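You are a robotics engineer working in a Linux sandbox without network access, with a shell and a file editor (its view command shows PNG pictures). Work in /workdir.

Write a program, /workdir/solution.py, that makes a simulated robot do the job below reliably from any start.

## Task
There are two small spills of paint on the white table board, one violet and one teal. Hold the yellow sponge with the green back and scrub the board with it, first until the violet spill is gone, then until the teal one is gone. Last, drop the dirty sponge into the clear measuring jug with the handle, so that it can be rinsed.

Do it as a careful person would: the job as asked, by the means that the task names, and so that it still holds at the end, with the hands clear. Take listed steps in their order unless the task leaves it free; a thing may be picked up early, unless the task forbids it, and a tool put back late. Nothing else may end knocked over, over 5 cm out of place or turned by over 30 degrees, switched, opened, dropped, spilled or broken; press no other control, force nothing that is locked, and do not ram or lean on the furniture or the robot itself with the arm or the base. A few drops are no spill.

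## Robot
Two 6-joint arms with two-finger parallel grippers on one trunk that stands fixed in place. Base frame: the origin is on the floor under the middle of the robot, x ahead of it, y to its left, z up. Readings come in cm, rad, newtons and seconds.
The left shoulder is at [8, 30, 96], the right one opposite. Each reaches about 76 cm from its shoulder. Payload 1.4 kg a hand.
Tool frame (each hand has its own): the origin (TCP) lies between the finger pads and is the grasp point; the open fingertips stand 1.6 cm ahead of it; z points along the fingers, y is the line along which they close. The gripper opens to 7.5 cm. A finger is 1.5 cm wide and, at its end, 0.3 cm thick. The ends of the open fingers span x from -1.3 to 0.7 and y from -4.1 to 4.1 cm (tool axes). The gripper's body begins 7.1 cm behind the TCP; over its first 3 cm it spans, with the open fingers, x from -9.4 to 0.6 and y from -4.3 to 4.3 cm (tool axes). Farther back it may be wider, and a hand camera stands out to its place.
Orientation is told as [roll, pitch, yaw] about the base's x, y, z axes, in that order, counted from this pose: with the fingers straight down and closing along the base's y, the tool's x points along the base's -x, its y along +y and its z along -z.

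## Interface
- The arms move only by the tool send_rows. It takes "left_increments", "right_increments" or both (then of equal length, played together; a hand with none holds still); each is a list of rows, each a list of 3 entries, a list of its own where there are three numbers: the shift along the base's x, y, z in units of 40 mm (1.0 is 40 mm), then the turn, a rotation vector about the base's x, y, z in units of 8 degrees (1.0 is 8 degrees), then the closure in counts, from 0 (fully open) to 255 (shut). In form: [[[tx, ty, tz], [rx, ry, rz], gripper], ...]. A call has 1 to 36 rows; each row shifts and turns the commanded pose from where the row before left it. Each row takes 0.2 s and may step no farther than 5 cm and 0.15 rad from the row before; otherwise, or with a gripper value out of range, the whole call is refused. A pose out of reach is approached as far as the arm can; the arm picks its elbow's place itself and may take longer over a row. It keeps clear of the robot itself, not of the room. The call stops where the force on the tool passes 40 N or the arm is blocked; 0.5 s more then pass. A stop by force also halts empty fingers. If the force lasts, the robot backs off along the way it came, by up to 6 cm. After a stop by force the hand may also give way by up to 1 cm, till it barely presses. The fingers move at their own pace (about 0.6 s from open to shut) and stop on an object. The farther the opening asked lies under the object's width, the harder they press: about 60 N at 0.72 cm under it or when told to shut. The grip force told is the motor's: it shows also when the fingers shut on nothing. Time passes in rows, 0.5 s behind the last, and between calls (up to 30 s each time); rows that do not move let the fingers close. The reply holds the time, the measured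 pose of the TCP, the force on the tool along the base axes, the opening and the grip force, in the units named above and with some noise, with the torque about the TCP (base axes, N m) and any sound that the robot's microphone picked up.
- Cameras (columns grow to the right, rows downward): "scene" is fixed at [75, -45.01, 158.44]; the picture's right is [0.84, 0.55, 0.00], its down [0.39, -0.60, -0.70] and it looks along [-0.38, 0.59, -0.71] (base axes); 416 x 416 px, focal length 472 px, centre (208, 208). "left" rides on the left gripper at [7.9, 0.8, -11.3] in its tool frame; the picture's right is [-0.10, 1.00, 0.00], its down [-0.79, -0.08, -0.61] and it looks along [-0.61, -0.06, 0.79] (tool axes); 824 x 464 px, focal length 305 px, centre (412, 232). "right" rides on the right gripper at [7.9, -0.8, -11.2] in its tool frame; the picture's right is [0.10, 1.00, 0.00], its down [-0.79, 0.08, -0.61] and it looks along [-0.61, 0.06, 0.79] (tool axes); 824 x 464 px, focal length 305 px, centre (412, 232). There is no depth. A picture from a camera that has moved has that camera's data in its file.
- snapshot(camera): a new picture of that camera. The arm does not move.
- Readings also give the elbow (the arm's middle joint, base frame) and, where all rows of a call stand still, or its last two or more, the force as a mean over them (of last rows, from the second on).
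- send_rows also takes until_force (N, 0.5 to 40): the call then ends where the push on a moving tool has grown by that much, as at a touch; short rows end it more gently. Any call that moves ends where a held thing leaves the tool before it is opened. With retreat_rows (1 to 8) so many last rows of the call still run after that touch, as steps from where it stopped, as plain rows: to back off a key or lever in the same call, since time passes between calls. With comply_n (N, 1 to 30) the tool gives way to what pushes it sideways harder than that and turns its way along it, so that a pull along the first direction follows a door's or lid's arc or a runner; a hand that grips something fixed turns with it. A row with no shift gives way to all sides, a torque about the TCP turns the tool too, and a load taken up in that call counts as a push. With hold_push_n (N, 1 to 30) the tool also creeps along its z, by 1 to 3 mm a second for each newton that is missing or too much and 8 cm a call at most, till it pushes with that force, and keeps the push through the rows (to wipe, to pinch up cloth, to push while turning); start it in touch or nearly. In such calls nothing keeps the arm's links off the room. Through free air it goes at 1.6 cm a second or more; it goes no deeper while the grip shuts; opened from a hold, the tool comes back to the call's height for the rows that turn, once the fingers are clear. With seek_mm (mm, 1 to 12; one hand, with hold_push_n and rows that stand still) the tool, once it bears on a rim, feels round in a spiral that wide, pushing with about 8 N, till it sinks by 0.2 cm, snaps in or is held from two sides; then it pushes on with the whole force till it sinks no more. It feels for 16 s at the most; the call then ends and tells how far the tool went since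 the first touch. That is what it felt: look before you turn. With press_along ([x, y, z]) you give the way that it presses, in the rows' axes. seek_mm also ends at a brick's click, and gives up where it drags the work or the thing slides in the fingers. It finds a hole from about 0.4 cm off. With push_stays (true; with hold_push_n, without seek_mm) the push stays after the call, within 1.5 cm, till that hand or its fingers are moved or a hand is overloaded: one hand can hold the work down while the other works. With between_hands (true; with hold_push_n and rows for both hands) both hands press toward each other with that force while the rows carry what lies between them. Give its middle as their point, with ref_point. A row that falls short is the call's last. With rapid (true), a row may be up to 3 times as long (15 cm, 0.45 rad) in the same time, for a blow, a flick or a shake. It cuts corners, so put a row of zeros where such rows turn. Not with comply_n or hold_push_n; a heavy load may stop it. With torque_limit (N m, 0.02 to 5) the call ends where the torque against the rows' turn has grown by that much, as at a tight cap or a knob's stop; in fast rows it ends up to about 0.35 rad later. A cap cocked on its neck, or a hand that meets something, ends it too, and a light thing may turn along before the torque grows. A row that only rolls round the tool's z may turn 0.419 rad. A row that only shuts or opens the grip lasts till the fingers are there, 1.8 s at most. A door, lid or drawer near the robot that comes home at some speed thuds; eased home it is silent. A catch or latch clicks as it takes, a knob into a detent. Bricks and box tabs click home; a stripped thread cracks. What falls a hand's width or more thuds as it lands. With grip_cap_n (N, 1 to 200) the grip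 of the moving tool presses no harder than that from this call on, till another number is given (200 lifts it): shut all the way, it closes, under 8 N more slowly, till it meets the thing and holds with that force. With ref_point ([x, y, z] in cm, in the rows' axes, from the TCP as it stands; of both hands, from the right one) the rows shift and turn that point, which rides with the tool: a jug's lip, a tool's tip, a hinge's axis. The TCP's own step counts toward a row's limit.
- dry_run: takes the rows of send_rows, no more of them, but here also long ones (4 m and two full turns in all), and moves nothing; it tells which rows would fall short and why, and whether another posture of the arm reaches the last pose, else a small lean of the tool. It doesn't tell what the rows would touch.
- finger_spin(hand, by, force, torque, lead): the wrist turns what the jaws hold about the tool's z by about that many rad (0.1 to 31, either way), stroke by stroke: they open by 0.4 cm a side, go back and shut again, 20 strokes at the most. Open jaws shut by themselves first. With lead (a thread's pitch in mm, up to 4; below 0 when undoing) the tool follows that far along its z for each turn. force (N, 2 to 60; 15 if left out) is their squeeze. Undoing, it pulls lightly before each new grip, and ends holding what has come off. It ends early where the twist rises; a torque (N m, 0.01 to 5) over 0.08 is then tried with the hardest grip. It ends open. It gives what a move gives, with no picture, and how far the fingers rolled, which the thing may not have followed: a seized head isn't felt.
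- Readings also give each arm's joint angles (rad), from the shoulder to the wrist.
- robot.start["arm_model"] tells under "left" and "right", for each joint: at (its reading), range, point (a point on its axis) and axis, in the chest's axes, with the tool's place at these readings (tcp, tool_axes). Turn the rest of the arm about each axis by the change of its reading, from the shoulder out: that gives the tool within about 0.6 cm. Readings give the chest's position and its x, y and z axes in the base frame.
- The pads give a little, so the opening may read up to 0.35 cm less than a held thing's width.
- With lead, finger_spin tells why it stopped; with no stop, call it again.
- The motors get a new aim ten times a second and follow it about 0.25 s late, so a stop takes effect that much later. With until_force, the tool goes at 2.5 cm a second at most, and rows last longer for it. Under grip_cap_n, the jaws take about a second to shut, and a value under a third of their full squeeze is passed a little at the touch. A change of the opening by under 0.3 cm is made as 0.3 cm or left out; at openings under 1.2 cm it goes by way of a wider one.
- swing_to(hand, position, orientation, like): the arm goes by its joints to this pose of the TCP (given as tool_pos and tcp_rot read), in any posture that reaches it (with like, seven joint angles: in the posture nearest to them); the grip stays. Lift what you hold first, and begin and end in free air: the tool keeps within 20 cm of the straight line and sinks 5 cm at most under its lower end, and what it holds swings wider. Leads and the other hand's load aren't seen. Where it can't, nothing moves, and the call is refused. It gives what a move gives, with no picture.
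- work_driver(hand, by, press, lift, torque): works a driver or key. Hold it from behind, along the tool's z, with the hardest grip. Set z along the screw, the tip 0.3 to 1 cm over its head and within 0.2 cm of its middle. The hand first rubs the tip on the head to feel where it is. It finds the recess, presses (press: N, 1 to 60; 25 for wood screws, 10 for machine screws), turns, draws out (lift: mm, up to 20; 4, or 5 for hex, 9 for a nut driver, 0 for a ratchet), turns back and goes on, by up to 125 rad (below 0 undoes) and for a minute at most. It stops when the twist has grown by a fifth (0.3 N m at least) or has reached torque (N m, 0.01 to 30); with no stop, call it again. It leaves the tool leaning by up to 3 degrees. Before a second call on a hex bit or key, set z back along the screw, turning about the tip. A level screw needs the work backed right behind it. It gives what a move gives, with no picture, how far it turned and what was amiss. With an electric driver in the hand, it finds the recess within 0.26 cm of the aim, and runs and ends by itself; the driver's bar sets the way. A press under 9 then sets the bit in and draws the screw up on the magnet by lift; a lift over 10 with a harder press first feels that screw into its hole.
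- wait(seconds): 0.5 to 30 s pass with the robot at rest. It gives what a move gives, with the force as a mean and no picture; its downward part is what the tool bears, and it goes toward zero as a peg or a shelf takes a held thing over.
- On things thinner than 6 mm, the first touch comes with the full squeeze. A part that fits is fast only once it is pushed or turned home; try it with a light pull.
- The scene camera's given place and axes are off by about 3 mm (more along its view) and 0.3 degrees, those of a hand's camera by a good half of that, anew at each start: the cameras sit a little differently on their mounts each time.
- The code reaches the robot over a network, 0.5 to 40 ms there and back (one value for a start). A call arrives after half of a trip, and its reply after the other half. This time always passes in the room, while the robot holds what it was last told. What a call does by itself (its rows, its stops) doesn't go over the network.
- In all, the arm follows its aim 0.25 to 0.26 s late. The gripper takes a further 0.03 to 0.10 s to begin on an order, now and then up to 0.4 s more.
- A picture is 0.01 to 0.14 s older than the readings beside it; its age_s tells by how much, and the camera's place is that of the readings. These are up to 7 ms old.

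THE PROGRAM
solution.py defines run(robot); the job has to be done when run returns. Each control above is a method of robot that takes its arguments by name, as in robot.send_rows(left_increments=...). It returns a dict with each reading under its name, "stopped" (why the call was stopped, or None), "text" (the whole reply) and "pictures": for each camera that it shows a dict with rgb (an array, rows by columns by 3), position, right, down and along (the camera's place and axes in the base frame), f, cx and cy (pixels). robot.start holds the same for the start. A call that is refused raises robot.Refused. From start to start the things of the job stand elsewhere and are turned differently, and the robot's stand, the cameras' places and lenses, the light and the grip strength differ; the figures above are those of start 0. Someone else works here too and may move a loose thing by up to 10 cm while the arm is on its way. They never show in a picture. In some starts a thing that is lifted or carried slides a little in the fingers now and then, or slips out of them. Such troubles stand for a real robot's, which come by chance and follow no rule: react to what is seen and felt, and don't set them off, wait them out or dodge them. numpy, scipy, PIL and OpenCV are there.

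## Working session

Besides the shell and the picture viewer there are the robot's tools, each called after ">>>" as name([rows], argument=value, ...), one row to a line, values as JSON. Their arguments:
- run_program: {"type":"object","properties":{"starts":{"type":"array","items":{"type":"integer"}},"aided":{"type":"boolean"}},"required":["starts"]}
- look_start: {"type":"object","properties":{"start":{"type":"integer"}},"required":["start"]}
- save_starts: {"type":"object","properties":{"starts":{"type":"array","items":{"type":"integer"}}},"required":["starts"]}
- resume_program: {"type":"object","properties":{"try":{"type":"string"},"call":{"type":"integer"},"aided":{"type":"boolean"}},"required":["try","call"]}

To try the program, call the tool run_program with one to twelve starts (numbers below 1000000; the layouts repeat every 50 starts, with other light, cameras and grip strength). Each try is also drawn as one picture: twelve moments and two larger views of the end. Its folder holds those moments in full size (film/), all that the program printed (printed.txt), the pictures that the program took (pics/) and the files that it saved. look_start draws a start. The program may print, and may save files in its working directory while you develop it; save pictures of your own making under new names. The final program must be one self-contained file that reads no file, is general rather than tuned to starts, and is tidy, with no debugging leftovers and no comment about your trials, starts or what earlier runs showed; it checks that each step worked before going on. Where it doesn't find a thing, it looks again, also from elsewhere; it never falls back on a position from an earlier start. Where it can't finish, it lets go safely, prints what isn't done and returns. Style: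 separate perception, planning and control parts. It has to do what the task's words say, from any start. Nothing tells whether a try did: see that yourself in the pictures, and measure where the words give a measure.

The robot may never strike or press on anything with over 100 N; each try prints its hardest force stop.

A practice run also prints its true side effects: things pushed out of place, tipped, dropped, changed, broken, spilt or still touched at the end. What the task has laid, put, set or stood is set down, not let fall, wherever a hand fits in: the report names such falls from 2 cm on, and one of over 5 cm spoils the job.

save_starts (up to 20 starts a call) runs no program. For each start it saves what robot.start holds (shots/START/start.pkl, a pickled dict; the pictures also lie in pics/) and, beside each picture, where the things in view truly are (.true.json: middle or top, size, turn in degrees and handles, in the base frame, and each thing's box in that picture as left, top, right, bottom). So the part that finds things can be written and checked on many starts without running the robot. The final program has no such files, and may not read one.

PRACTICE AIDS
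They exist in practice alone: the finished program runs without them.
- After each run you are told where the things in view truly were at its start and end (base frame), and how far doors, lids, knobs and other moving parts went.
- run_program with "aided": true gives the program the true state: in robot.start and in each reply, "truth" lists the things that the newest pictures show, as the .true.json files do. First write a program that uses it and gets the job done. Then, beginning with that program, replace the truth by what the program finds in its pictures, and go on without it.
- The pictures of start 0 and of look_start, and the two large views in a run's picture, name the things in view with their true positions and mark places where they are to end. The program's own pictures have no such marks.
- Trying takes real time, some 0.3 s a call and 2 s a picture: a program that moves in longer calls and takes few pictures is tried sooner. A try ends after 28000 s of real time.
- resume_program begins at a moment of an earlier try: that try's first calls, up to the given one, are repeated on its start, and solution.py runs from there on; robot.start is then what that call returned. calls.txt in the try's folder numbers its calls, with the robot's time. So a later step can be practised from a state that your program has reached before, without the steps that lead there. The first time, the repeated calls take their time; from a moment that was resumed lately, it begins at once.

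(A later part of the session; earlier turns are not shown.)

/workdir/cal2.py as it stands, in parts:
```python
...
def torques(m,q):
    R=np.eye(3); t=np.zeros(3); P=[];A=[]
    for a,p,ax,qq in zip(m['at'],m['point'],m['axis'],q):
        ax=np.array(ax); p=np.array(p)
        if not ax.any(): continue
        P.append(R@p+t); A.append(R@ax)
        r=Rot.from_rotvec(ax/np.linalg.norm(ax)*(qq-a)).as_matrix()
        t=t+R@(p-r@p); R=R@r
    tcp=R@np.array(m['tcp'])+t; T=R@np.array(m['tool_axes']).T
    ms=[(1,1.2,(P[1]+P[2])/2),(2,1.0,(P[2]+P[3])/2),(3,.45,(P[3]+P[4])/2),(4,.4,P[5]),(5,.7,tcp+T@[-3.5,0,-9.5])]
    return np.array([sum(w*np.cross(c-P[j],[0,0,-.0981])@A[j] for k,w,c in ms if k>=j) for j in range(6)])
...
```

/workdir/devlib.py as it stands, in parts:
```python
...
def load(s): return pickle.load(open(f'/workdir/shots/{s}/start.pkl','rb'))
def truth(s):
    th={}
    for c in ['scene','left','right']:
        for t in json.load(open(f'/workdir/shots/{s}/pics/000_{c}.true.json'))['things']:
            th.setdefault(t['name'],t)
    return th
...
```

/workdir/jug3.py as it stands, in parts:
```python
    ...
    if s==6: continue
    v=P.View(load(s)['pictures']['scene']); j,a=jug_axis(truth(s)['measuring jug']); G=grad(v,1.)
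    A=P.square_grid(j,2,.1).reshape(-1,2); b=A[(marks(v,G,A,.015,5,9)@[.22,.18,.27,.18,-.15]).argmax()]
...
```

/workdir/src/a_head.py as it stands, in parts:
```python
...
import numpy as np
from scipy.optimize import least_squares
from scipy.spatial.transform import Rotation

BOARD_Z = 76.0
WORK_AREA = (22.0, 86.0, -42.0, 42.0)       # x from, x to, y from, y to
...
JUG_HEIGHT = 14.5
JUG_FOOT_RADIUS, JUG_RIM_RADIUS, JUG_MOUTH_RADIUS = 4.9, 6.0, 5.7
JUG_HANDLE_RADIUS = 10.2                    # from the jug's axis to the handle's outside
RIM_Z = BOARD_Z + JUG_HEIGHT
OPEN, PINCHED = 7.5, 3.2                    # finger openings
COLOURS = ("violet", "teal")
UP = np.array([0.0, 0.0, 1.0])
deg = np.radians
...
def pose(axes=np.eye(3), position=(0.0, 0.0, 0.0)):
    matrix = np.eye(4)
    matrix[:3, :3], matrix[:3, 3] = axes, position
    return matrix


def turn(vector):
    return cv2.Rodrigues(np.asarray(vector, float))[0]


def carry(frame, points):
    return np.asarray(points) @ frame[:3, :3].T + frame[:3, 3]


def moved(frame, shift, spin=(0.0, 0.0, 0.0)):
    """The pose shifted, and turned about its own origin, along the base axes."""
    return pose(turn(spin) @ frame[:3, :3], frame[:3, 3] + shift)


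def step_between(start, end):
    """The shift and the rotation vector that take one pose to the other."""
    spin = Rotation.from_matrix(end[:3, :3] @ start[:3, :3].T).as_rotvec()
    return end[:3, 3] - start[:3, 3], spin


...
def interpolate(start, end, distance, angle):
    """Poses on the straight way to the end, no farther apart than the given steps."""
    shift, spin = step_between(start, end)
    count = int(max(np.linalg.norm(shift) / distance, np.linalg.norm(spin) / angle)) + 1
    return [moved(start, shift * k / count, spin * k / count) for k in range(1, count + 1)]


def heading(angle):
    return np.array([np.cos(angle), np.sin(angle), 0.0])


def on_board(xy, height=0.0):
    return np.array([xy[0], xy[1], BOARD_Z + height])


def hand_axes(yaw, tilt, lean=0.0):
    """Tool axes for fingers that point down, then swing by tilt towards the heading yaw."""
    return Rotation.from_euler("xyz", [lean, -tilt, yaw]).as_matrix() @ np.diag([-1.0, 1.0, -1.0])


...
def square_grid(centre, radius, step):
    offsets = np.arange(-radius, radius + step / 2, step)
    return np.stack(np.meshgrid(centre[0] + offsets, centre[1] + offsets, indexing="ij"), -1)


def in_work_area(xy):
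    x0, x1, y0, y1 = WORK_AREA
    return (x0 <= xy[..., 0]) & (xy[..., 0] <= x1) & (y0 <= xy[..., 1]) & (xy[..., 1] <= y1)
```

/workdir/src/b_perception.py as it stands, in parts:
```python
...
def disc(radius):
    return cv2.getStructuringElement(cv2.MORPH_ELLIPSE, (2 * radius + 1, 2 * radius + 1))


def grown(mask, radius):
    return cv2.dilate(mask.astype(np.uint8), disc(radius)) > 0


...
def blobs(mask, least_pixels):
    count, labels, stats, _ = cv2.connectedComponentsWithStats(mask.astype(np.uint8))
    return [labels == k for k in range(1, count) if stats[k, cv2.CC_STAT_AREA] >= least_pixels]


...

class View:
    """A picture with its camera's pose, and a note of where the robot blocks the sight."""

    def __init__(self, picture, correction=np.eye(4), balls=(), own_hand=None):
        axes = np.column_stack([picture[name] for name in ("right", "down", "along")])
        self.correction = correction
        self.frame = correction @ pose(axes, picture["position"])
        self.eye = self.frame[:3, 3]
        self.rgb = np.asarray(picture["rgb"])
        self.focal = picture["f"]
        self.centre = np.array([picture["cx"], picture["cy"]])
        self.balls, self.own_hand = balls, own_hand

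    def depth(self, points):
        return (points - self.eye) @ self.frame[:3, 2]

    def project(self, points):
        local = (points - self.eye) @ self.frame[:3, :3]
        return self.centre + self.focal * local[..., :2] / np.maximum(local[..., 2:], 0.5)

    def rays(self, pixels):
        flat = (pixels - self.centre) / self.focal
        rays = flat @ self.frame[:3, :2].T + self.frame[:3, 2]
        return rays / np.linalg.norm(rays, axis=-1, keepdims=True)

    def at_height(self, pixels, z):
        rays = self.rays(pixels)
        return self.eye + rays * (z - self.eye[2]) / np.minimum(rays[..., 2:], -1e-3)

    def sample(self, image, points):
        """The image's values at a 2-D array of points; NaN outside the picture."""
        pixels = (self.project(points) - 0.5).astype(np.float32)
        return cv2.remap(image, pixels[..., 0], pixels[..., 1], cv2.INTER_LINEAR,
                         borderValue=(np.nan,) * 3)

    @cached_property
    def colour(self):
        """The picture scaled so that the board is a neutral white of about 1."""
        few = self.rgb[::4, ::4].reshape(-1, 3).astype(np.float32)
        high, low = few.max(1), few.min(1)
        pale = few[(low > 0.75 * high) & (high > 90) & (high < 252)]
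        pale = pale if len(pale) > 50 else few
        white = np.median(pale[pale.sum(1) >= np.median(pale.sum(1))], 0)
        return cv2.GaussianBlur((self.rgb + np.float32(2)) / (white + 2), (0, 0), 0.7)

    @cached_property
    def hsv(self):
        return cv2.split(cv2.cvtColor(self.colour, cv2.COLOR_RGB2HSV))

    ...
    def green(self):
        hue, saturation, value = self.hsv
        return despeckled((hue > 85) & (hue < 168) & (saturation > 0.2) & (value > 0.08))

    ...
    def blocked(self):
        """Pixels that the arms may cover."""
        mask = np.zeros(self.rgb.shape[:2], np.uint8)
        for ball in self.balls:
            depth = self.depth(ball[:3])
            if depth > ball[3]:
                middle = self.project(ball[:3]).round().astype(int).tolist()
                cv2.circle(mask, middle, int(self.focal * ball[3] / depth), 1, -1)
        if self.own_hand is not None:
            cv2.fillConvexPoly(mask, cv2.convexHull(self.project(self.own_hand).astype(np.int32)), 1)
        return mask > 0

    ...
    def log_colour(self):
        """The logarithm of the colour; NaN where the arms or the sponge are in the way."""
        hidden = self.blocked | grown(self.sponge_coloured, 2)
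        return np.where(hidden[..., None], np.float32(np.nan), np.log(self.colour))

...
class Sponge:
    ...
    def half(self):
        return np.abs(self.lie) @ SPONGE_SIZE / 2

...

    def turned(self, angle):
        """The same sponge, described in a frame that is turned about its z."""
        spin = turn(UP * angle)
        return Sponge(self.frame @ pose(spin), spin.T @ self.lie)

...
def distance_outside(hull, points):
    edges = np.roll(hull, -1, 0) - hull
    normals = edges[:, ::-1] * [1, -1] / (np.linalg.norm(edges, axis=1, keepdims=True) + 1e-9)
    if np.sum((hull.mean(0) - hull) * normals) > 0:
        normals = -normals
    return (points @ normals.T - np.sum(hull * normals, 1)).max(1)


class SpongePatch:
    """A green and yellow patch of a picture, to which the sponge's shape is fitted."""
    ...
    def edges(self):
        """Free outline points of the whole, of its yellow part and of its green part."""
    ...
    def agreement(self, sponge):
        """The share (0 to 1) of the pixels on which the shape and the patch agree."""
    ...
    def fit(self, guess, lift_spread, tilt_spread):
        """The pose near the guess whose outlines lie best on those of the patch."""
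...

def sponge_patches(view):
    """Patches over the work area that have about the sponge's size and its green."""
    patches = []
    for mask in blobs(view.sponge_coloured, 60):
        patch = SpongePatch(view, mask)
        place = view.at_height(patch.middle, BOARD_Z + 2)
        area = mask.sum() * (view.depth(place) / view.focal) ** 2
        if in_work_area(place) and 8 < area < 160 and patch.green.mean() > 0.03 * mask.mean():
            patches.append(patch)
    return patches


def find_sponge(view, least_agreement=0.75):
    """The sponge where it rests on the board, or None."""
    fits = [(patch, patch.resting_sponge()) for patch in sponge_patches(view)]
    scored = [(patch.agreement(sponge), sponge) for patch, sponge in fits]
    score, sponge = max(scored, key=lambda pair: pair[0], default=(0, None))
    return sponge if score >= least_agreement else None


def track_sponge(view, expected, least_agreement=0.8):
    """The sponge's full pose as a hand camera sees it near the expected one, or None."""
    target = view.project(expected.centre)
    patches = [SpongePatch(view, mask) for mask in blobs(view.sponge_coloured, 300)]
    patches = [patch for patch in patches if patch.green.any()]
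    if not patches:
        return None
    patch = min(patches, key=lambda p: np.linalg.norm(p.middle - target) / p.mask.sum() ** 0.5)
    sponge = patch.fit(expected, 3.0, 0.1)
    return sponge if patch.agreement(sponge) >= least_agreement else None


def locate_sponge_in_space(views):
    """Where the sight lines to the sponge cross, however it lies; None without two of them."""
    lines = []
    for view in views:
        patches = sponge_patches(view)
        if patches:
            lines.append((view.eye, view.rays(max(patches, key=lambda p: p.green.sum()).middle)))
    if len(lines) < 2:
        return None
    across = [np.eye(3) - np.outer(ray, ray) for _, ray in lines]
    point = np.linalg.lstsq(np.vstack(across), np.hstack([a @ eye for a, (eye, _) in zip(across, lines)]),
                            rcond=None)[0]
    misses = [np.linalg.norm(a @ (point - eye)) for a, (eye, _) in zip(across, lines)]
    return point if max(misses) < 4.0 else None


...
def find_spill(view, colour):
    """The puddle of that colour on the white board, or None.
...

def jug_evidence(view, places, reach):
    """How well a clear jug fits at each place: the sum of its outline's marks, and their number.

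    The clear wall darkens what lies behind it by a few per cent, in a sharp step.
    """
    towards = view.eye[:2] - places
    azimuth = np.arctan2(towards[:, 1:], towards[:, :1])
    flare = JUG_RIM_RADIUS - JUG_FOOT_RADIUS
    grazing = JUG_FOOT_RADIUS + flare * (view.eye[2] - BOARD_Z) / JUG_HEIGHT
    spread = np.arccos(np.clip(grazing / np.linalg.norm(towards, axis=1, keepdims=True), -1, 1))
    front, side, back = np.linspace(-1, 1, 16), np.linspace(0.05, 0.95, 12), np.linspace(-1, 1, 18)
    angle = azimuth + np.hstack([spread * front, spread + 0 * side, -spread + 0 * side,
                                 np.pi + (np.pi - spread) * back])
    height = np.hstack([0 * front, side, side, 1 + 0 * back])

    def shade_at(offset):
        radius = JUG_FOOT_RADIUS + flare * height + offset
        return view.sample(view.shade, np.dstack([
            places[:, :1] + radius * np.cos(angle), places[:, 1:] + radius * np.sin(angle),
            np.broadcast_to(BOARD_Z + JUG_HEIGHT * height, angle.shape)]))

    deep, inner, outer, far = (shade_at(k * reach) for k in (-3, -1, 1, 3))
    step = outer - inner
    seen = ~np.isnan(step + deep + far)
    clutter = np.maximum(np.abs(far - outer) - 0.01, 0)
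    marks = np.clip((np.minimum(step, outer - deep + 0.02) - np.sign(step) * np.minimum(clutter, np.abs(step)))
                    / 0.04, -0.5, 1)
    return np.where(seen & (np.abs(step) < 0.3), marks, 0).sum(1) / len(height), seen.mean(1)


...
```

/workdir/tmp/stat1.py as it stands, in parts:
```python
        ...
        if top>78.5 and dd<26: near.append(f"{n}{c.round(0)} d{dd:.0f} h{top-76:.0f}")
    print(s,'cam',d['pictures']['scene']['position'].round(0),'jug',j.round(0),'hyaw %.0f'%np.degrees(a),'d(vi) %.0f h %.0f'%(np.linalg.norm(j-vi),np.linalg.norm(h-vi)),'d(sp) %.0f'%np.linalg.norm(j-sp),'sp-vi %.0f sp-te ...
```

View /workdir/tmp/m.png

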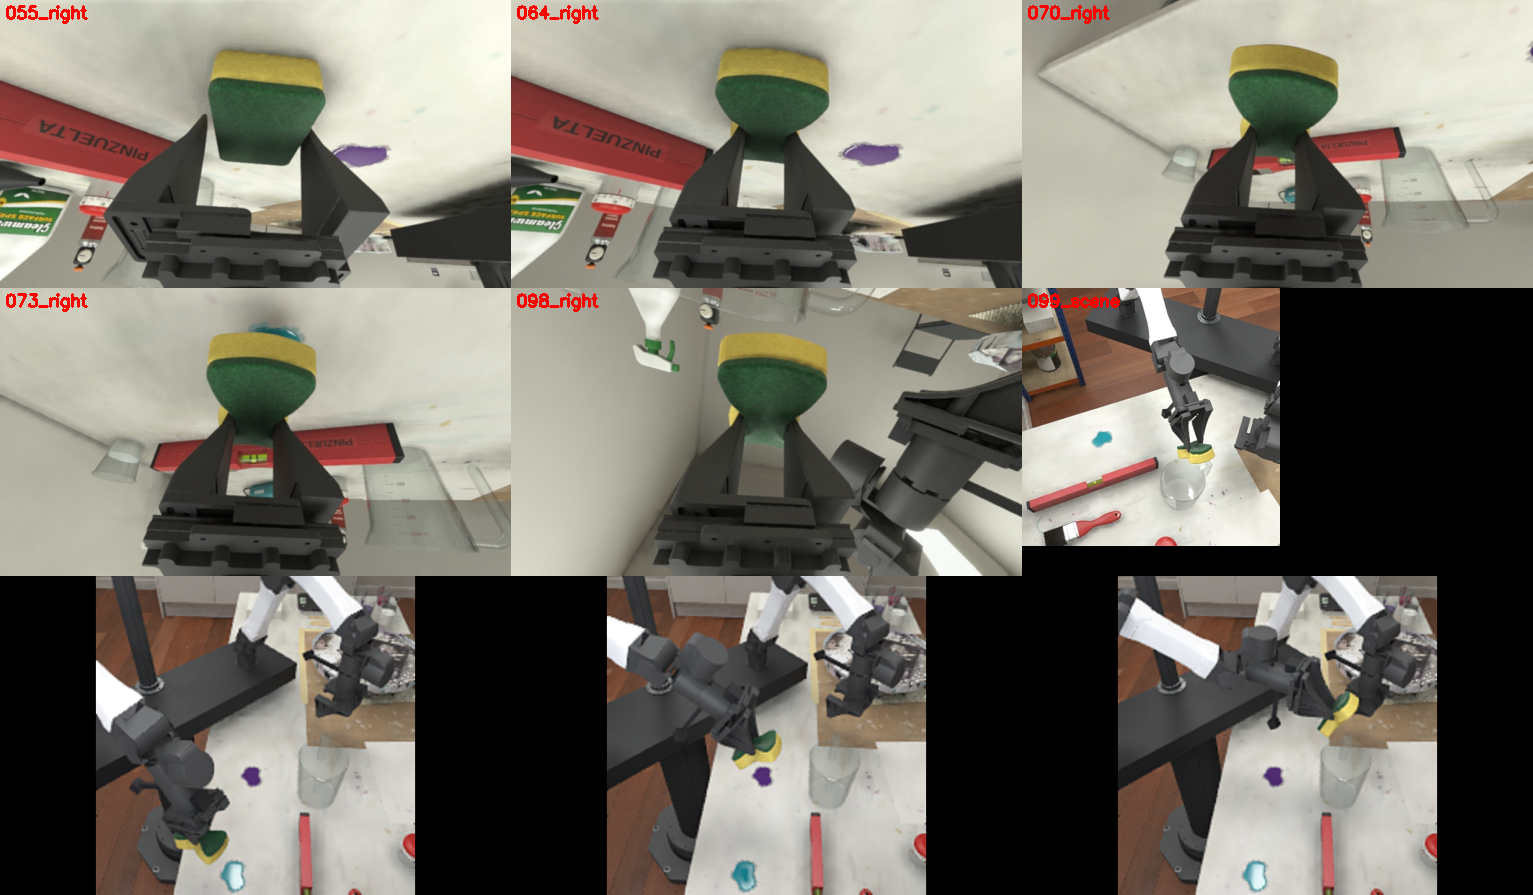

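```bash
cd /workdir && python3 - <<'E'
import re
a=open('src/a_head.py').read()
a=a.replace('''JUG_FOOT_RADIUS, JUG_RIM_RADIUS, JUG_MOUTH_RADIUS = 4.9, 6.0, 5.7
JUG_HANDLE_RADIUS = 10.2                    # from the jug's axis to the handle's outside
RIM_Z = BOARD_Z + JUG_HEIGHT
OPEN, PINCHED = 7.5, 3.2                    # finger openings
''','''JUG_FOOT_RADIUS, JUG_RIM_RADIUS, JUG_SPOUT_RADIUS = 4.95, 6.0, 7.2
RIM_Z = BOARD_Z + JUG_HEIGHT
OPEN = 7.5                                  # the widest opening of the fingers
''')
a=a.replace('''def moved(frame''','''def carry_balls(frame, balls):
    """Balls, as rows of x, y, z and radius, taken from a frame's own axes to the base's."""
    return np.column_stack([carry(frame, balls[:, :3]), balls[:, 3]])


def unit(vectors):
    return vectors / (np.linalg.norm(vectors, axis=-1, keepdims=True) + 1e-9)


def moved(frame''')
a=a.replace('''    return np.array([np.cos(angle), np.sin(angle), 0.0])
''','''    return np.stack([np.cos(angle), np.sin(angle), np.zeros_like(angle)], -1)
''')
a=a.replace('''def in_work_area''','''def sight_blocked(eye, rays, balls):
    """Which of the sight lines pass through a ball."""
    towards = balls[:, :3] - eye
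    tangent = np.sum(towards ** 2, axis=1) - balls[:, 3] ** 2
    return (rays @ towards[tangent > 0].T > np.sqrt(tangent[tangent > 0])).any(-1)


def in_work_area''')
open('src/a_head.py','w').write(a)

b=open('src/b_perception.py').read()
b=b.replace('''class View:
    """A picture with its camera's pose, and a note of where the robot blocks the sight."""

    def __init__(self, picture, correction=np.eye(4), balls=(), own_hand=None):
        axes = np.column_stack([picture[name] for name in ("right", "down", "along")])
        self.correction = correction
        self.frame = correction @ pose(axes, picture["position"])
        self.eye = self.frame[:3, 3]
''','''def camera_pose(picture):
    return pose(np.column_stack([picture[name] for name in ("right", "down", "along")]), picture["position"])


class View:
    """A picture with its camera's pose, and balls that stand for the arms in its way."""

    def __init__(self, picture, frame, balls):
        self.frame, self.eye, self.balls = frame, frame[:3, 3], balls
''').replace('''        self.balls, self.own_hand = balls, own_hand
''','')
b=b.replace('''        rays = flat @ self.frame[:3, :2].T + self.frame[:3, 2]
        return rays / np.linalg.norm(rays, axis=-1, keepdims=True)
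''','''        return unit(flat @ self.frame[:3, :2].T + self.frame[:3, 2])
''')
i=b.index('        mask = np.zeros(self.rgb.shape[:2], np.uint8)\n        for ball'); j=b.index('    @cached_property\n    def log_colour')
b=b[:i]+'''        height, width = self.rgb.shape[:2]
        pixels = np.dstack(np.meshgrid(np.arange(2, width, 4), np.arange(2, height, 4)))
        coarse = sight_blocked(self.eye, self.rays(pixels), self.balls)
        return cv2.resize(coarse.astype(np.uint8), (width, height), interpolation=cv2.INTER_NEAREST) > 0

'''+b[j:]
b=b.replace('''    @cached_property
    def shade(self):
        return self.log_colour.mean(2)
''','''    @cached_property
    def shade_slope(self):
        """The gradient of the log brightness, per pixel."""
        shade = cv2.GaussianBlur(self.log_colour.mean(2), (3, 3), 0.6)
        return np.dstack([cv2.Sobel(shade, -1, 1, 0), cv2.Sobel(shade, -1, 0, 1)]) / 8
''')
b=b.replace('''    edges = np.roll(hull, -1, 0) - hull
    normals = edges[:, ::-1] * [1, -1] / (np.linalg.norm(edges, axis=1, keepdims=True) + 1e-9)
''','''    normals = unit(np.roll(hull, -1, 0) - hull)[:, ::-1] * [1, -1]
''')
b=b.replace('''    def turned(self, angle):''','''    def carried(self, frame):
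        return replace(self, frame=frame @ self.frame)

    def turned(self, angle):''')
i=b.index('def track_sponge'); j=b.index('def locate_sponge_in_space')
b=b[:i]+'''def track_sponge(view, expected, least_agreement=0.8):
    """The sponge's full pose as a hand camera sees it near the expected one, or None."""
    distance = np.linalg.norm(expected.centre - view.eye)
    for patch in sorted(green_patches(view), key=lambda p: -p.green.sum())[:4]:
        shift = view.eye + distance * view.rays(patch.middle) - expected.centre
        if np.linalg.norm(shift) < 2.0 + 0.2 * distance:
            guess = max(expected, replace(expected, frame=moved(expected.frame, shift)), key=patch.agreement)
            sponge = patch.fit(guess, 3.0, 0.1)
            if patch.agreement(sponge) >= least_agreement:
                return sponge
    return None


'''+b[j:]
i=b.index('def sponge_patches'); j=b.index('def find_sponge')
b=b[:i]+'''def green_patches(view):
    patches = [SpongePatch(view, mask) for mask in blobs(view.sponge_coloured, 60)]
    return [patch for patch in patches if patch.green.sum() > 0.03 * patch.mask.sum()]


def sponge_patches(view):
    """Patches over the work area that have about the sponge's size and some of its green."""
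    patches = []
    for patch in green_patches(view):
        place = view.at_height(patch.middle, BOARD_Z + 2)
        area = patch.mask.sum() * (view.depth(place) / view.focal) ** 2
        if in_work_area(place) and 8 < area < 160:
            patches.append(patch)
    return patches


'''+b[j:]
i=b.index('def jug_evidence')
b=b[:i]+'''HANDLE_LINE = np.vstack([np.linspace([6.3, 11.2], [8.9, 11.2], 5),      # radius and height
                         np.linspace([9.7, 10.2], [9.6, 4.0], 10)])
HANDLE_HALF_WIDTH, HANDLE_HALF_THICKNESS = 1.0, 0.4


def jug_radius(height):
    return JUG_FOOT_RADIUS + (JUG_RIM_RADIUS - JUG_FOOT_RADIUS) * height / JUG_HEIGHT


def round_axis(axis, angle, radius, height):
    """Points at these angles, radii and heights round upright axes on the board."""
    return np.stack(np.broadcast_arrays(axis[..., 0] + radius * np.cos(angle),
                                        axis[..., 1] + radius * np.sin(angle), BOARD_Z + height), -1)


@dataclass(frozen=True)
class Jug:
    axis: np.ndarray
    handles: np.ndarray     # the headings in which the handle may point

    @cached_property
    def surface(self):
        """Points on the wall, and wherever the handle and the spout may be."""
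        heights, handles = np.linspace(0, JUG_HEIGHT, 9)[:, None], self.handles[:, None]
        parts = [round_axis(self.axis, deg(np.arange(0, 360, 15)), jug_radius(heights), heights),
                 round_axis(self.axis, handles + np.pi, JUG_SPOUT_RADIUS, JUG_HEIGHT)]
        parts += [round_axis(self.axis, handles + aside, *(HANDLE_LINE[::2].T + 0.6)) for aside in (-0.1, 0.1)]
        return np.vstack([part.reshape(-1, 3) for part in parts])


def edge_marks(view, curves):
    """Per curve, from -1 to 1: how much of it runs on a picture edge that is darker on its left.

    Also tells which share of the curve is in sight.
    """
    normals = unit(np.gradient(view.project(curves), axis=1))[..., ::-1] * [-1, 1]
    slope = view.sample(view.shade_slope, curves)
    marks = np.sum(unit(slope) * normals, -1) ** 5 * np.minimum(np.linalg.norm(slope, axis=-1) / 0.015, 1)
    return np.nan_to_num(marks).mean(1), np.isfinite(marks).mean(1)


def jug_scores(view, places):
    """How well the jug's outline fits at each place, up to 1.

    Each layer of the clear wall darkens what lies behind it by a few per cent, in a sharp step.
    """
    towards = view.eye[:2] - places
    azimuth = np.arctan2(towards[:, 1:], towards[:, :1])
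    grazing = jug_radius(view.eye[2] - BOARD_Z) / np.linalg.norm(towards, axis=1, keepdims=True)
    spread = np.arccos(np.minimum(grazing, 0.95))
    arc, side = np.linspace(-1, 1, 14), np.linspace(0.08, 0.92, 8) * JUG_HEIGHT
    score = seen = 0.0
    for weight, angle, height in ((0.22, spread * arc, 0.0),                    # the foot
                                  (0.18, spread, side), (0.18, -spread, side[::-1]),
                                  (0.27, np.pi + (np.pi - spread) * arc, JUG_HEIGHT),
                                  (-0.15, 0.8 * spread * arc, JUG_HEIGHT)):     # the near rim
        marks, share = edge_marks(view, round_axis(places[:, None], azimuth + angle, jug_radius(height), height))
        score, seen = score + weight * marks, seen + abs(weight) * share
    return score / np.maximum(seen, 0.75)


def handle_scores(view, axis, headings):
    """How well the handle's two edges fit at each heading."""
    line = round_axis(axis, headings[:, None], *HANDLE_LINE.T)
    across = unit(np.cross(np.gradient(line, axis=1), line - view.eye))
    broadside = np.abs(np.sum(across * heading(headings[:, None] + np.pi / 2), -1, keepdims=True))
    across *= HANDLE_HALF_THICKNESS + (HANDLE_HALF_WIDTH - HANDLE_HALF_THICKNESS) * broadside
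    return (edge_marks(view, line - across)[0] - edge_marks(view, line + across)[0]) / 2


def find_jug(views, near=None):
    """The jug where the views agree on it, or None. The first view is trusted most."""
    x0, x1, y0, y1 = WORK_AREA
    centre, radius = ([(x0 + x1) / 2, (y0 + y1) / 2], (y1 - y0) / 2) if near is None else (near, 14.0)
    grid = square_grid(centre, radius, 0.5)
    maps = [jug_scores(view, grid.reshape(-1, 2)).reshape(grid.shape[:2]) * in_work_area(grid) for view in views]
    votes = sum(np.maximum(cv2.dilate(scores, disc(3)) - 0.2, 0) for scores in maps)
    places = square_grid(grid.reshape(-1, 2)[votes.argmax()], 3.0, 0.1).reshape(-1, 2)
    scores = np.array([jug_scores(view, places) for view in views])
    axes, weights = places[scores.argmax(1)], np.maximum(scores.max(1) - 0.3, 0)
    if weights.sum() < 0.2:
        return None
    headings = deg(np.arange(0, 360, 4))
    handle = sum(grey_dilation(handle_scores(view, axis, headings), 3, mode="wrap")
                 for view, axis, weight in zip(views, axes, weights) if weight > 0)
    weights[0] *= 3
    return Jug(np.average(axes, axis=0, weights=weights ** 2), headings[handle >= handle.max() - 0.2])


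'''
open('src/b_perception.py','w').write(b)
a=open('src/a_head.py').read().replace('from scipy.optimize','from scipy.ndimage import grey_dilation\nfrom scipy.optimize')
open('src/a_head.py','w').write(a.rstrip('\n')+'\n\n\n')
E
cat > src/c_planning.py <<'E'
# ======================================================================================
# Planning
# ======================================================================================

BARRED = 1000.0         # the cost from which on a pose cannot be used
HOVER = 7.0             # how high above the board the hand and its load travel, at the least
SCRUB_RADIUS = 4.5
FINGER_BALLS = np.array([[-0.3, 0.1, 0.8, 1.0], [-0.8, 0.3, -1.2, 1.3],
                         [-1.9, 0.7, -3.6, 1.8], [-3.4, 0.6, -6.2, 2.4]])
BODY_BALLS = np.array([[-4.0, -2.3, -9.0, 3.4], [-4.0, 2.3, -9.0, 3.4], [-6.5, 0.0, -9.0, 3.2],
                       [-4.3, 0.0, -12.5, 4.0], [-4.3, 0.0, -17.0, 4.0],
                       [1.5, 0.0, -13.0, 1.6], [4.8, 0.0, -13.0, 1.6], [8.4, 0.0, -12.2, 2.2]])


def pinch_opening(sponge):
    """The opening that squashes the sponge to about half its width, for a firm hold."""
    return 1.04 * sponge.half[1]


def hand_balls(held=None):
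    """Balls in tool axes that fill the hand, its camera and the sponge that it may hold."""
    finger = FINGER_BALLS + [0, (OPEN if held is None else pinch_opening(held)) / 2, 0, 0]
    balls = [BODY_BALLS, finger, finger * [1, -1, 1, 1]]
    if held is not None:
        middles = np.unique(np.array(list(product((-1, 0, 1), repeat=3))) * (held.half - 1.6).round(1), axis=0)
        balls.append(np.column_stack([carry(held.frame, middles), np.full(len(middles), 1.9)]))
    return np.vstack(balls)


@dataclass(frozen=True)
class Sighting:
    """The directions, in a hand camera's axes, in which known places were seen."""
    angles: np.ndarray
    places: np.ndarray
    directions: np.ndarray


class Kinematics:
    """An arm's joints, with the offsets that make their readings agree with the world."""

    def __init__(self, start, side):
        model = start["arm_model"][side]
        chest = pose(np.transpose(start["chest axes"]), start["chest position"])
        self.joints = [k for k, axis in enumerate(model["axis"]) if any(axis)]
        self.rest, self.limits, points, axes = (np.array(model[key], float)[self.joints]
                                                for key in ("at", "range", "point", "axis"))
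        self.points, self.axes = carry(chest, points), unit(axes) @ chest[:3, :3].T
        self.tool = chest @ pose(np.transpose(model["tool_axes"]), model["tcp"])
        self.camera = np.linalg.inv(self.tool) @ camera_pose(start["pictures"][side])
        self.base, shoulder, elbow, forearm_end, side_joint, roll_joint = self.points
        wrist = roll_joint + self.axes[5] * ((side_joint - roll_joint) @ self.axes[5])
        self.wrist = carry(np.linalg.inv(self.tool), wrist)
        self.shoulder = complex(np.hypot(*(shoulder - self.base)[:2]), (shoulder - self.base)[2])
        self.lengths = np.linalg.norm(np.diff([shoulder, elbow, forearm_end, wrist], axis=0), axis=1)
        self.signs = np.sign(self.axes[range(6), [2, 1, 1, 1, 0, 2]])
        self.zeros = self.rest - self.signs * self.posture(self.tool)
        self.limits[2, 0] = self.zeros[2] + 0.2         # the elbow is kept from straightening
        self.offsets, self.shift, self.sightings = np.zeros(6), np.zeros(3), []

    def posture(self, tool):
        """Azimuth, shoulder, elbow bend and the three wrist angles for a pose of the tool.

        The bend is negative where the pose is out of reach.
        """
        upper, fore, link = self.lengths
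        wrist = carry(tool, self.wrist) - self.base
        azimuth = np.arctan2(wrist[1], wrist[0])
        hand = hand_axes(0.0, 0.0) @ tool[:3, :3].T @ turn(UP * azimuth)
        pitch, side, roll = (np.arctan2(hand[2, 0], hand[2, 2]), -np.arcsin(np.clip(hand[2, 1], -1, 1)),
                             np.arctan2(hand[0, 1], hand[1, 1]))
        reach = complex(np.hypot(*wrist[:2]), wrist[2]) + 1j * link * np.exp(-1j * pitch) - self.shoulder
        cosine = (abs(reach) ** 2 - upper ** 2 - fore ** 2) / (2 * upper * fore)
        bend = np.arccos(max(cosine, -1.0)) if cosine < 1 else 1 - cosine
        shoulder = -np.angle(reach) - np.angle(upper + fore * np.exp(1j * bend))
        return np.array([azimuth, shoulder, bend, pitch - shoulder - bend, side, roll])

    def solve(self, tool):
        """The joint readings at which the tool truly has this pose."""
        return self.zeros + self.signs * self.posture(pose(tool[:3, :3], tool[:3, 3] - self.shift)) - self.offsets

    def margin(self, tool):
        """The least angle that a joint has left at this pose; negative when out of range."""
        angles = self.solve(tool)
        return min(np.min(angles - self.limits[:, 0]), np.min(self.limits[:, 1] - angles),
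                   angles[2] + self.offsets[2] - self.limits[2, 0])

    def links(self, angles):
        frames = [np.eye(4)]
        for point, axis, angle in zip(self.points, self.axes, angles - self.rest):
            spin = turn(axis * angle)
            frames.append(frames[-1] @ pose(spin, point - spin @ point))
        return frames[1:]

    def read_pose(self, angles):
        """The tool's pose as the robot itself reckons it."""
        return self.links(angles)[-1] @ self.tool

    def true_pose(self, angles):
        return moved(self.read_pose(angles + self.offsets), self.shift)

    def balls(self, angles, held=None):
        """Balls that fill the whole arm."""
        joints = [carry(link, point) + self.shift
                  for link, point in zip(self.links(angles + self.offsets), self.points)]
        middles = np.vstack([np.linspace(a, b, 7) for a, b in zip(joints[1:3], joints[2:4])])
        return np.vstack([np.column_stack([middles, np.full(len(middles), 4.5)]),
                          carry_balls(self.true_pose(angles), hand_balls(held))])

    def calibrate(self, sightings):
        """Fit the joint offsets and a small shift of the base to all that was sighted so far."""
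        self.sightings += sightings
        spread = np.repeat([deg(3.5), 0.7], [6, 3])

        def misfit(values):
            self.offsets, self.shift = values[:6], values[6:]
            errors = [values / spread]
            for sighting in self.sightings:
                local = carry(np.linalg.inv(self.true_pose(sighting.angles) @ self.camera), sighting.places)
                noise = deg(0.3) + 0.15 / np.linalg.norm(local, axis=1, keepdims=True)
                errors.append(((unit(local) - sighting.directions) / noise).ravel())
            return np.concatenate(errors)

        misfit(least_squares(misfit, np.zeros(9), loss="soft_l1", f_scale=2.0, x_scale=spread).x)


@dataclass(frozen=True)
class Plan:
    cost: float
    tool: np.ndarray
    sponge: Sponge = None       # for a grasp: the sponge, with x along the hand's heading
    radii: np.ndarray = None    # for scrubbing: the room to move, in twelve directions


def cheapest(plans):
    return min(plans, key=lambda plan: plan.cost)


def shortfall(value, ample):
    return BARRED * (1 - value / ample) if value < 0 else max(0.0, 1 - value / ample) ** 2


def backed_off(tool, distance):
    return moved(tool, -distance * tool[:3, 2])


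def grasp_pose(sponge, tilt, lean=0.0):
    depth = 0.8 if sponge.half[2] < 2 else 1.8
    return sponge.frame @ pose(hand_axes(0.0, tilt, lean), UP * (sponge.half[2] - depth))


def held_in(tool, sponge):
    """The sponge in tool axes once the pads have centred it and turned it square to them."""
    inside = np.linalg.inv(tool) @ sponge.frame
    along, across = unit(inside[:3, 0] * [1, 0, 1]), np.array([0.0, 1.0, 0.0])
    axes = np.column_stack([along, across, np.cross(along, across)])
    return replace(sponge, frame=pose(axes, inside[:3, 3] * [1, 0, 1]))


def holding_over(held, place, yaw, height=0.0):
    """The tool's pose that holds the sponge level at this height above a place."""
    return pose(turn(UP * yaw), on_board(place, held.half[2] + height)) @ np.linalg.inv(held.frame)


def spiral(plan):
    """Poses that rub on the spot first, then sweep ever wider and come back in."""
    laps = np.linspace(0, 9, 9 * 18 + 1)
    angles = 2 * np.pi * laps
    room = np.interp(angles, deg(np.arange(0, 360, 30)), plan.radii, period=2 * np.pi)
    radii = np.interp(laps, [0, 0.5, 2, 5, 7.5, 8.7, 9], np.array([0, 0.45, 0.55, 1, 1, 0.5, 0]) * SCRUB_RADIUS)
    return [moved(plan.tool, shift) for shift in np.minimum(radii, room)[:, None] * heading(angles)]


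class Planner:
    """Chooses poses for one arm that it can reach and that keep clear of the jug."""

    def __init__(self, kinematics, jug):
        self.kinematics, self.jug = kinematics, jug

    def bearing(self, place):
        towards = place[:2] - self.kinematics.base[:2]
        return np.arctan2(towards[1], towards[0])

    def risk(self, tool, balls, gap=0.5):
        cost = shortfall(self.kinematics.margin(tool), 0.3)
        if self.jug is not None:
            room = np.min(cdist(carry(tool, balls[:, :3]), self.jug.surface).min(1) - balls[:, 3])
            cost += 2 * shortfall(room - gap, 3.0)
        return cost

    def route(self, start, goal, held):
        """Waypoints to the goal: straight if that is safe, else higher and nearer to the robot."""
        balls = hand_balls(held)

        def lifted(tool, floor, pull=0.0):
            lowest = np.min(carry(tool, balls[:, :3])[:, 2] - balls[:, 3])
            return moved(tool, UP * max(floor - lowest, 0.0) - pull * heading(self.bearing(tool[:3, 3])))

        def cost(waypoints):
            legs = zip([start] + waypoints, waypoints)
            return sum(0.1 + self.risk(tool, balls, 1.5) for leg in legs for tool in interpolate(*leg, 3.0, 0.2))

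        routes = []
        for floor, pull in product((BOARD_Z + HOVER - 1, RIM_Z - 3, RIM_Z + 4), (0.0, 5.0, 12.0)):
            first, last = lifted(start, floor, pull), lifted(goal, floor, pull)
            routes += [[first, last, goal], [lifted(start, BOARD_Z + HOVER - 1), last, goal],
                       [first, lifted(goal, BOARD_Z + HOVER - 1), goal]]
        return min(routes, key=cost)

    def calibration_poses(self, sponge):
        """Poses from which the hand camera sees the sponge closely, from different sides."""
        poses = []
        for yaw, tilt, lean in deg([[0, 25, 0], [45, 25, 0], [0, 12, 20], [0, 42, 0], [0, 12, -20],
                                    [-45, 25, 0], [0, 0, 0]]):
            axes = hand_axes(self.bearing(sponge.centre) + yaw, tilt, lean)
            options = [pose(axes, sponge.centre + axes @ [1.5, 0.0, -distance]) for distance in (13, 17, 21)]
            poses += [tool for tool in options if self.risk(tool, hand_balls(), 3.0) < BARRED][:1]
        return poses

    def grasp(self, sponge, use):
        """The best grasp across the sponge; use(held) is the cost of working with that hold."""
        plans, balls = [], hand_balls()
        sides = [sponge.turned(angle) for angle in deg([0, 90, 180, 270])]
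        for tilt in deg([10, 20, 26, 32, 38]):
            for side in (side for side in sides if 2 * side.half[1] < OPEN):
                tools = {lean: grasp_pose(side, tilt, lean) for lean in deg([0, -5, 5, -10, 10])}
                best = cheapest(Plan(abs(tilt - deg(26)) * 3 + (lean / deg(6)) ** 2
                                     + sum(self.risk(backed_off(tool, back), balls) for back in (0, 4, 9)),
                                     tool, side) for lean, tool in tools.items())
                if best.cost < BARRED:
                    best = replace(best, cost=best.cost + use(held_in(tools[0.0], side)))
                plans.append(best)
        return cheapest(plans)

    def scrub(self, held, place):
        """The heading that leaves the sponge the most room to circle over the place."""
        plans, balls = [], hand_balls(held)
        for swing in deg([0, 20, -20, 40, -40, 65, -65, 90, -90]):
            tool = holding_over(held, place, self.bearing(place) + swing)
            cost, radii = abs(swing) + self.risk(tool, balls) + self.risk(moved(tool, UP * 3), balls), None
            if cost < min([BARRED] + [plan.cost for plan in plans]):
                radii = np.array([next((radius for radius in np.arange(SCRUB_RADIUS, 0, -0.75)
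                                        if self.risk(moved(tool, radius * way), balls, 0.8) < BARRED), 0.0)
                                  for way in heading(deg(np.arange(0, 360, 30)))])
                cost += np.mean((SCRUB_RADIUS - radii) ** 2)
            plans.append(Plan(cost, tool, radii=radii))
        return cheapest(plans)

    def inspection(self, held, site, places, scene_eye):
        """A pose over one of the places from which the hand and scene cameras see the site."""
        grid = square_grid(site, 8.0, 2.0).reshape(-1, 2)
        points = np.array([on_board(xy) for xy in grid if np.linalg.norm(xy - site) <= 8.0])
        plans, balls = [], hand_balls(held)
        for place, swing in product(places, deg([0, 25, -25, 50, -50, 75, -75])):
            tool = holding_over(held, place, self.bearing(place) + swing, HOVER + 2)
            camera = tool @ self.kinematics.camera
            local = carry(np.linalg.inv(camera), points)
            arm = self.kinematics.balls(self.kinematics.solve(tool), held) + [0, 0, 0, 0.5]
            by_hand = (np.all(np.abs(local[:, :2]) < local[:, 2:] * [1.25, 0.7], axis=1)
                       & ~sight_blocked(camera[:3, 3], unit(points - camera[:3, 3]), arm))
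            by_scene = ~sight_blocked(scene_eye, unit(points - scene_eye), arm + [0, 0, 0, 1.5])
            plans.append(Plan(self.risk(tool, balls, 2.0) + 8 * np.mean(~by_hand) + 3 * np.mean(~by_scene)
                              + np.linalg.norm(local, axis=1).mean() / 10 + 0.3 * abs(swing), tool))
        return cheapest(plans)

    def drop(self, held):
        """The pose that holds the sponge steeply, with its lower end in the jug's mouth."""
        plans, balls = [], hand_balls()
        for swing, tilt, dip in product(deg([0, 12, -12, 24, -24, 36, -36]), deg(np.arange(50, 95, 8)),
                                        (2.0, 0.8, -0.5)):
            axes = hand_axes(self.bearing(self.jug.axis) + swing, tilt)
            corners = held.corners @ axes.T
            lower_end = corners[np.argsort(corners[:, 2])[:4]]
            aim = 0.6 * corners.mean(0) + 0.4 * lower_end.mean(0)
            tool = pose(axes, [*(self.jug.axis - aim[:2]), RIM_Z - dip - corners[:, 2].min()])
            footprint = np.linalg.norm((corners - corners.mean(0))[:, :2], axis=1).max()
            plans.append(Plan(self.risk(tool, balls, 1.0) + self.risk(moved(tool, UP * 5), balls)
                              + 3 * footprint - 0.5 * dip + abs(swing) - 13, tool))
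        return cheapest(plans)


E
sed -i 's/^from scipy.spatial.transform/from scipy.spatial.distance import cdist\nfrom scipy.spatial.transform/' src/a_head.py
python3 - <<'E'
a=open('/workdir/src/a_head.py').read()
a=a.replace('''    return Rotation.from_euler("xyz", [lean, -tilt, yaw]).as_matrix() @ np.diag([-1.0, 1.0, -1.0])''','''    return turn(UP * yaw) @ turn([0, -tilt, 0]) @ turn([lean, 0, 0]) @ np.diag([-1.0, 1.0, -1.0])''')
open('/workdir/src/a_head.py','w').write(a)
E
cat src/a_head.py src/b_perception.py src/c_planning.py > perc.py
cat > t_kin.py <<'E'
import perc as P, time
from devlib import *
np.set_printoptions(suppress=True,linewidth=150)
d=load(14)
for side in('left','right'):
    K=P.Kinematics(d,side); rng=np.random.default_rng(0); e=[]
    for i in range(300):
        q=K.rest+rng.uniform(-1,1,6)*[.9,.7,.9,.5,.9,1.5]; q[4]=K.rest[4]+rng.uniform(-1,1)
        e.append(np.abs(K.solve(K.true_pose(q))-q).max())
    print(side,np.percentile(e,[50,90,100]).round(4),K.lengths,K.wrist,K.zeros,K.signs,K.camera[:3,3])
t=time.time(); [K.margin(K.tool) for i in range(1000)]; print(time.time()-t)
for s in(2,14,19):
    D=pickle.load(open(f'runs/003_start{s}/cal.pkl','rb')); L=D['log']; d=load(s); K=P.Kinematics(d,'right'); none=np.zeros((0,4))
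    sv=P.View(d['pictures']['scene'],P.camera_pose(d['pictures']['scene']),none); sp=P.find_sponge(sv); off=sp.centre-truth(s)['sponge']['centre']
    spills={c:P.find_spill(sv,c) for c in P.COLOURS}
    def view(l):
        q=np.array(l['r']['right_joint angles'])[K.joints]; return q,P.View(l['pic'],K.true_pose(q)@K.camera,K.balls(q))
    S=[]
    for l in [L[i] for i in(0,1,2,4,6,7,8)]:
        q,v=view(l); seen=P.track_sponge(v,sp)
        if seen is None: print('miss'); continue
        a,b=list(sp.corners),list(seen.corners)
        for c in P.COLOURS:
            f=P.find_spill(v,c)
            if f and f.whole and spills[c]: a.append(P.on_board(spills[c].centre)); b.append(P.on_board(f.centre))
        S.append(P.Sighting(q,np.array(a),P.unit(P.carry(np.linalg.inv(v.frame),b))))
    t=time.time(); K.calibrate(S); print(s,[len(x.places) for x in S],np.degrees(K.offsets).round(1),K.shift.round(2),'scene off',off.round(2),'t %.1f'%(time.time()-t))
    q,v=view(L[15]); seen=P.track_sponge(v,sp); print(' at grasp seen-known',(seen.centre-sp.centre).round(2))
    T=K.true_pose(q); seen=min((seen.turned(a) for a in(0,np.pi)),key=lambda x:x.frame[:3,0]@T[:3,0]); held=P.held_in(T,seen); print(' held',held.centre.round(2))
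    E=[];F=[]
    for l in L:
        if l['tag']!='held': continue
        q,v=view(l); T=K.true_pose(q); tc=[x for x in l['truth'] if x['name']=='sponge'][0]['centre']
        E.append(held.carried(T).centre-off-tc)
        tr=P.track_sponge(v,held.carried(T),0); sh,spn=P.step_between(held.frame,tr.carried(np.linalg.inv(T)).frame)
        F.append([*sh,*np.degrees(spn),max(p.agreement(tr) for p in P.green_patches(v))])
    print(np.array(E).T.round(1)); print(' track',np.mean(F,0).round(2),np.std(F,0).round(2))
q,v=view(L[19]); im=v.rgb.copy(); im[P.grown(v.blocked,1)&~v.blocked]=(255,0,0)
q,v=view(L[0]); im2=v.rgb.copy(); im2[P.grown(v.blocked,1)&~v.blocked]=(255,0,0)
p=L[28]['pic']; v=P.View(p,P.camera_pose(p),K.balls(np.array(L[28]['r']['right_joint angles'])[K.joints],held)); im3=v.rgb.copy(); im3[P.grown(v.blocked,1)&~v.blocked]=(255,0,0)
cv2.imwrite('tmp/m.png',np.hstack([im2,cv2.resize(im3,(464,464))])[:,:,::-1])
E
python3 t_kin.py
```

```text
left [0.0001 0.0002 0.0004] [26.39907195 25.22777041  7.40179268] [ -4.40475293   0.00931189 -16.62328564] [0.00017708 1.57076185 0.24006573 1.33072166 1.57066933 0.00007708] [-1.  1.  1.  1.  1.  1.] [  7.94030941   0.7521365  -11.26773444]
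right [0.0001 0.0002 0.0003] [26.39916287 25.22819851  7.40834047] [ -4.40303299  -0.00491071 -16.6217885 ] [-0.00007156  1.57088477  0.24027181  1.33041611  1.57083045  0.00003849] [ 1.  1.  1.  1. -1. -1.] [  7.86562155  -0.76652848 -11.31209137]
0.04588198661804199
2 [10, 8, 8, 10, 10, 10, 10] [ 0.6  1.1 -1.3 -5.2 -0.2 -2.5] [-2.52 -0.37  0.35] scene off [-0.14 -0.06  0.  ] t 0.1
 at grasp seen-known [-0.16 -0.1   0.1 ]
 held [ 0.32 -0.    0.83]
[[-0.1 -0.2 -0.3 -0.4  0.1 -0.5  0.  -0.4 -0.5 -0.7 -0.6 -0.1 -0.7 -0.3 -0.2]
 [-0.1 -0.1  0.2 -0.1 -0.4  0.2 -0.1 -0.1 -0.2  0.   0.  -0.6  0.2 -0.3 -0. ]
 [ 0.6  0.5  0.4  0.5  0.7  0.7  0.8  0.4 -0.  -0.2 -0.5 -0.3 -0.2  0.3  0.6]]
 track [ 0.04  0.06  1.3  -4.41 -1.08 -0.24  0.85] [0.05 0.03 0.09 2.02 1.47 1.23 0.01]
14 [10, 8, 8, 8, 10, 10, 10] [-0.6  0.9 -0.6  3.4 -1.1 -7.1] [ 0.58  0.78 -0.15] scene off [-0.63  0.59 -0.  ] t 0.1
 at grasp seen-known [-0.08 -0.16  0.13]
 held [0.67 0.   0.99]
[[ 0.1 -0.  -0.2 -0.2  0.2 -0.2  0.1 -0.1 -0.2 -0.2 -0.1  0.3 -0.3 -0.  -0. ]
 [-0.3 -0.4 -0.2 -0.1 -0.4 -0.  -0.3 -0.5 -0.6 -0.6 -0.7 -0.9 -0.4 -0.6 -0.5]
 [ 0.6  0.5  0.4  0.8  0.9  0.8  0.7  0.5  0.3  0.5  0.1  0.5  0.4  0.5  0.5]]
 track [ 0.11  0.15  1.11 -3.92 -0.6   0.04  0.87] [0.05 0.03 0.07 0.63 1.41 0.63 0.01]
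19 [9, 9, 9, 9, 9, 9, 9] [-0.1 -0.5  1.1  4.8  1.2 -0.5] [2.32 0.53 0.01] scene off [-0.05  0.08 -0.  ] t 0.1
 at grasp seen-known [-0.14  0.24  0.26]
 held [0.26 0.   1.04]
[[-0.2 -0.2 -0.2 -0.3  0.1 -0.3 -0.1 -0.2 -0.4 -0.4 -0.3 -0.  -0.5 -0.1 -0.2]
 [ 0.3 -0.1  0.1 -0.  -0.3  0.2 -0.2 -0.2 -0.2 -0.1 -0.2 -0.4 -0.1 -0.3 -0.2]
 [ 0.8  0.7  0.6  0.8  0.8  0.7  0.8  0.5  0.3  0.5  0.4  0.4  0.3  0.5  0.6]]
 track [-0.01  0.07  1.25  5.42 -1.59 -2.58  0.85] [0.04 0.07 0.05 1.75 0.85 0.71 0.01]
```

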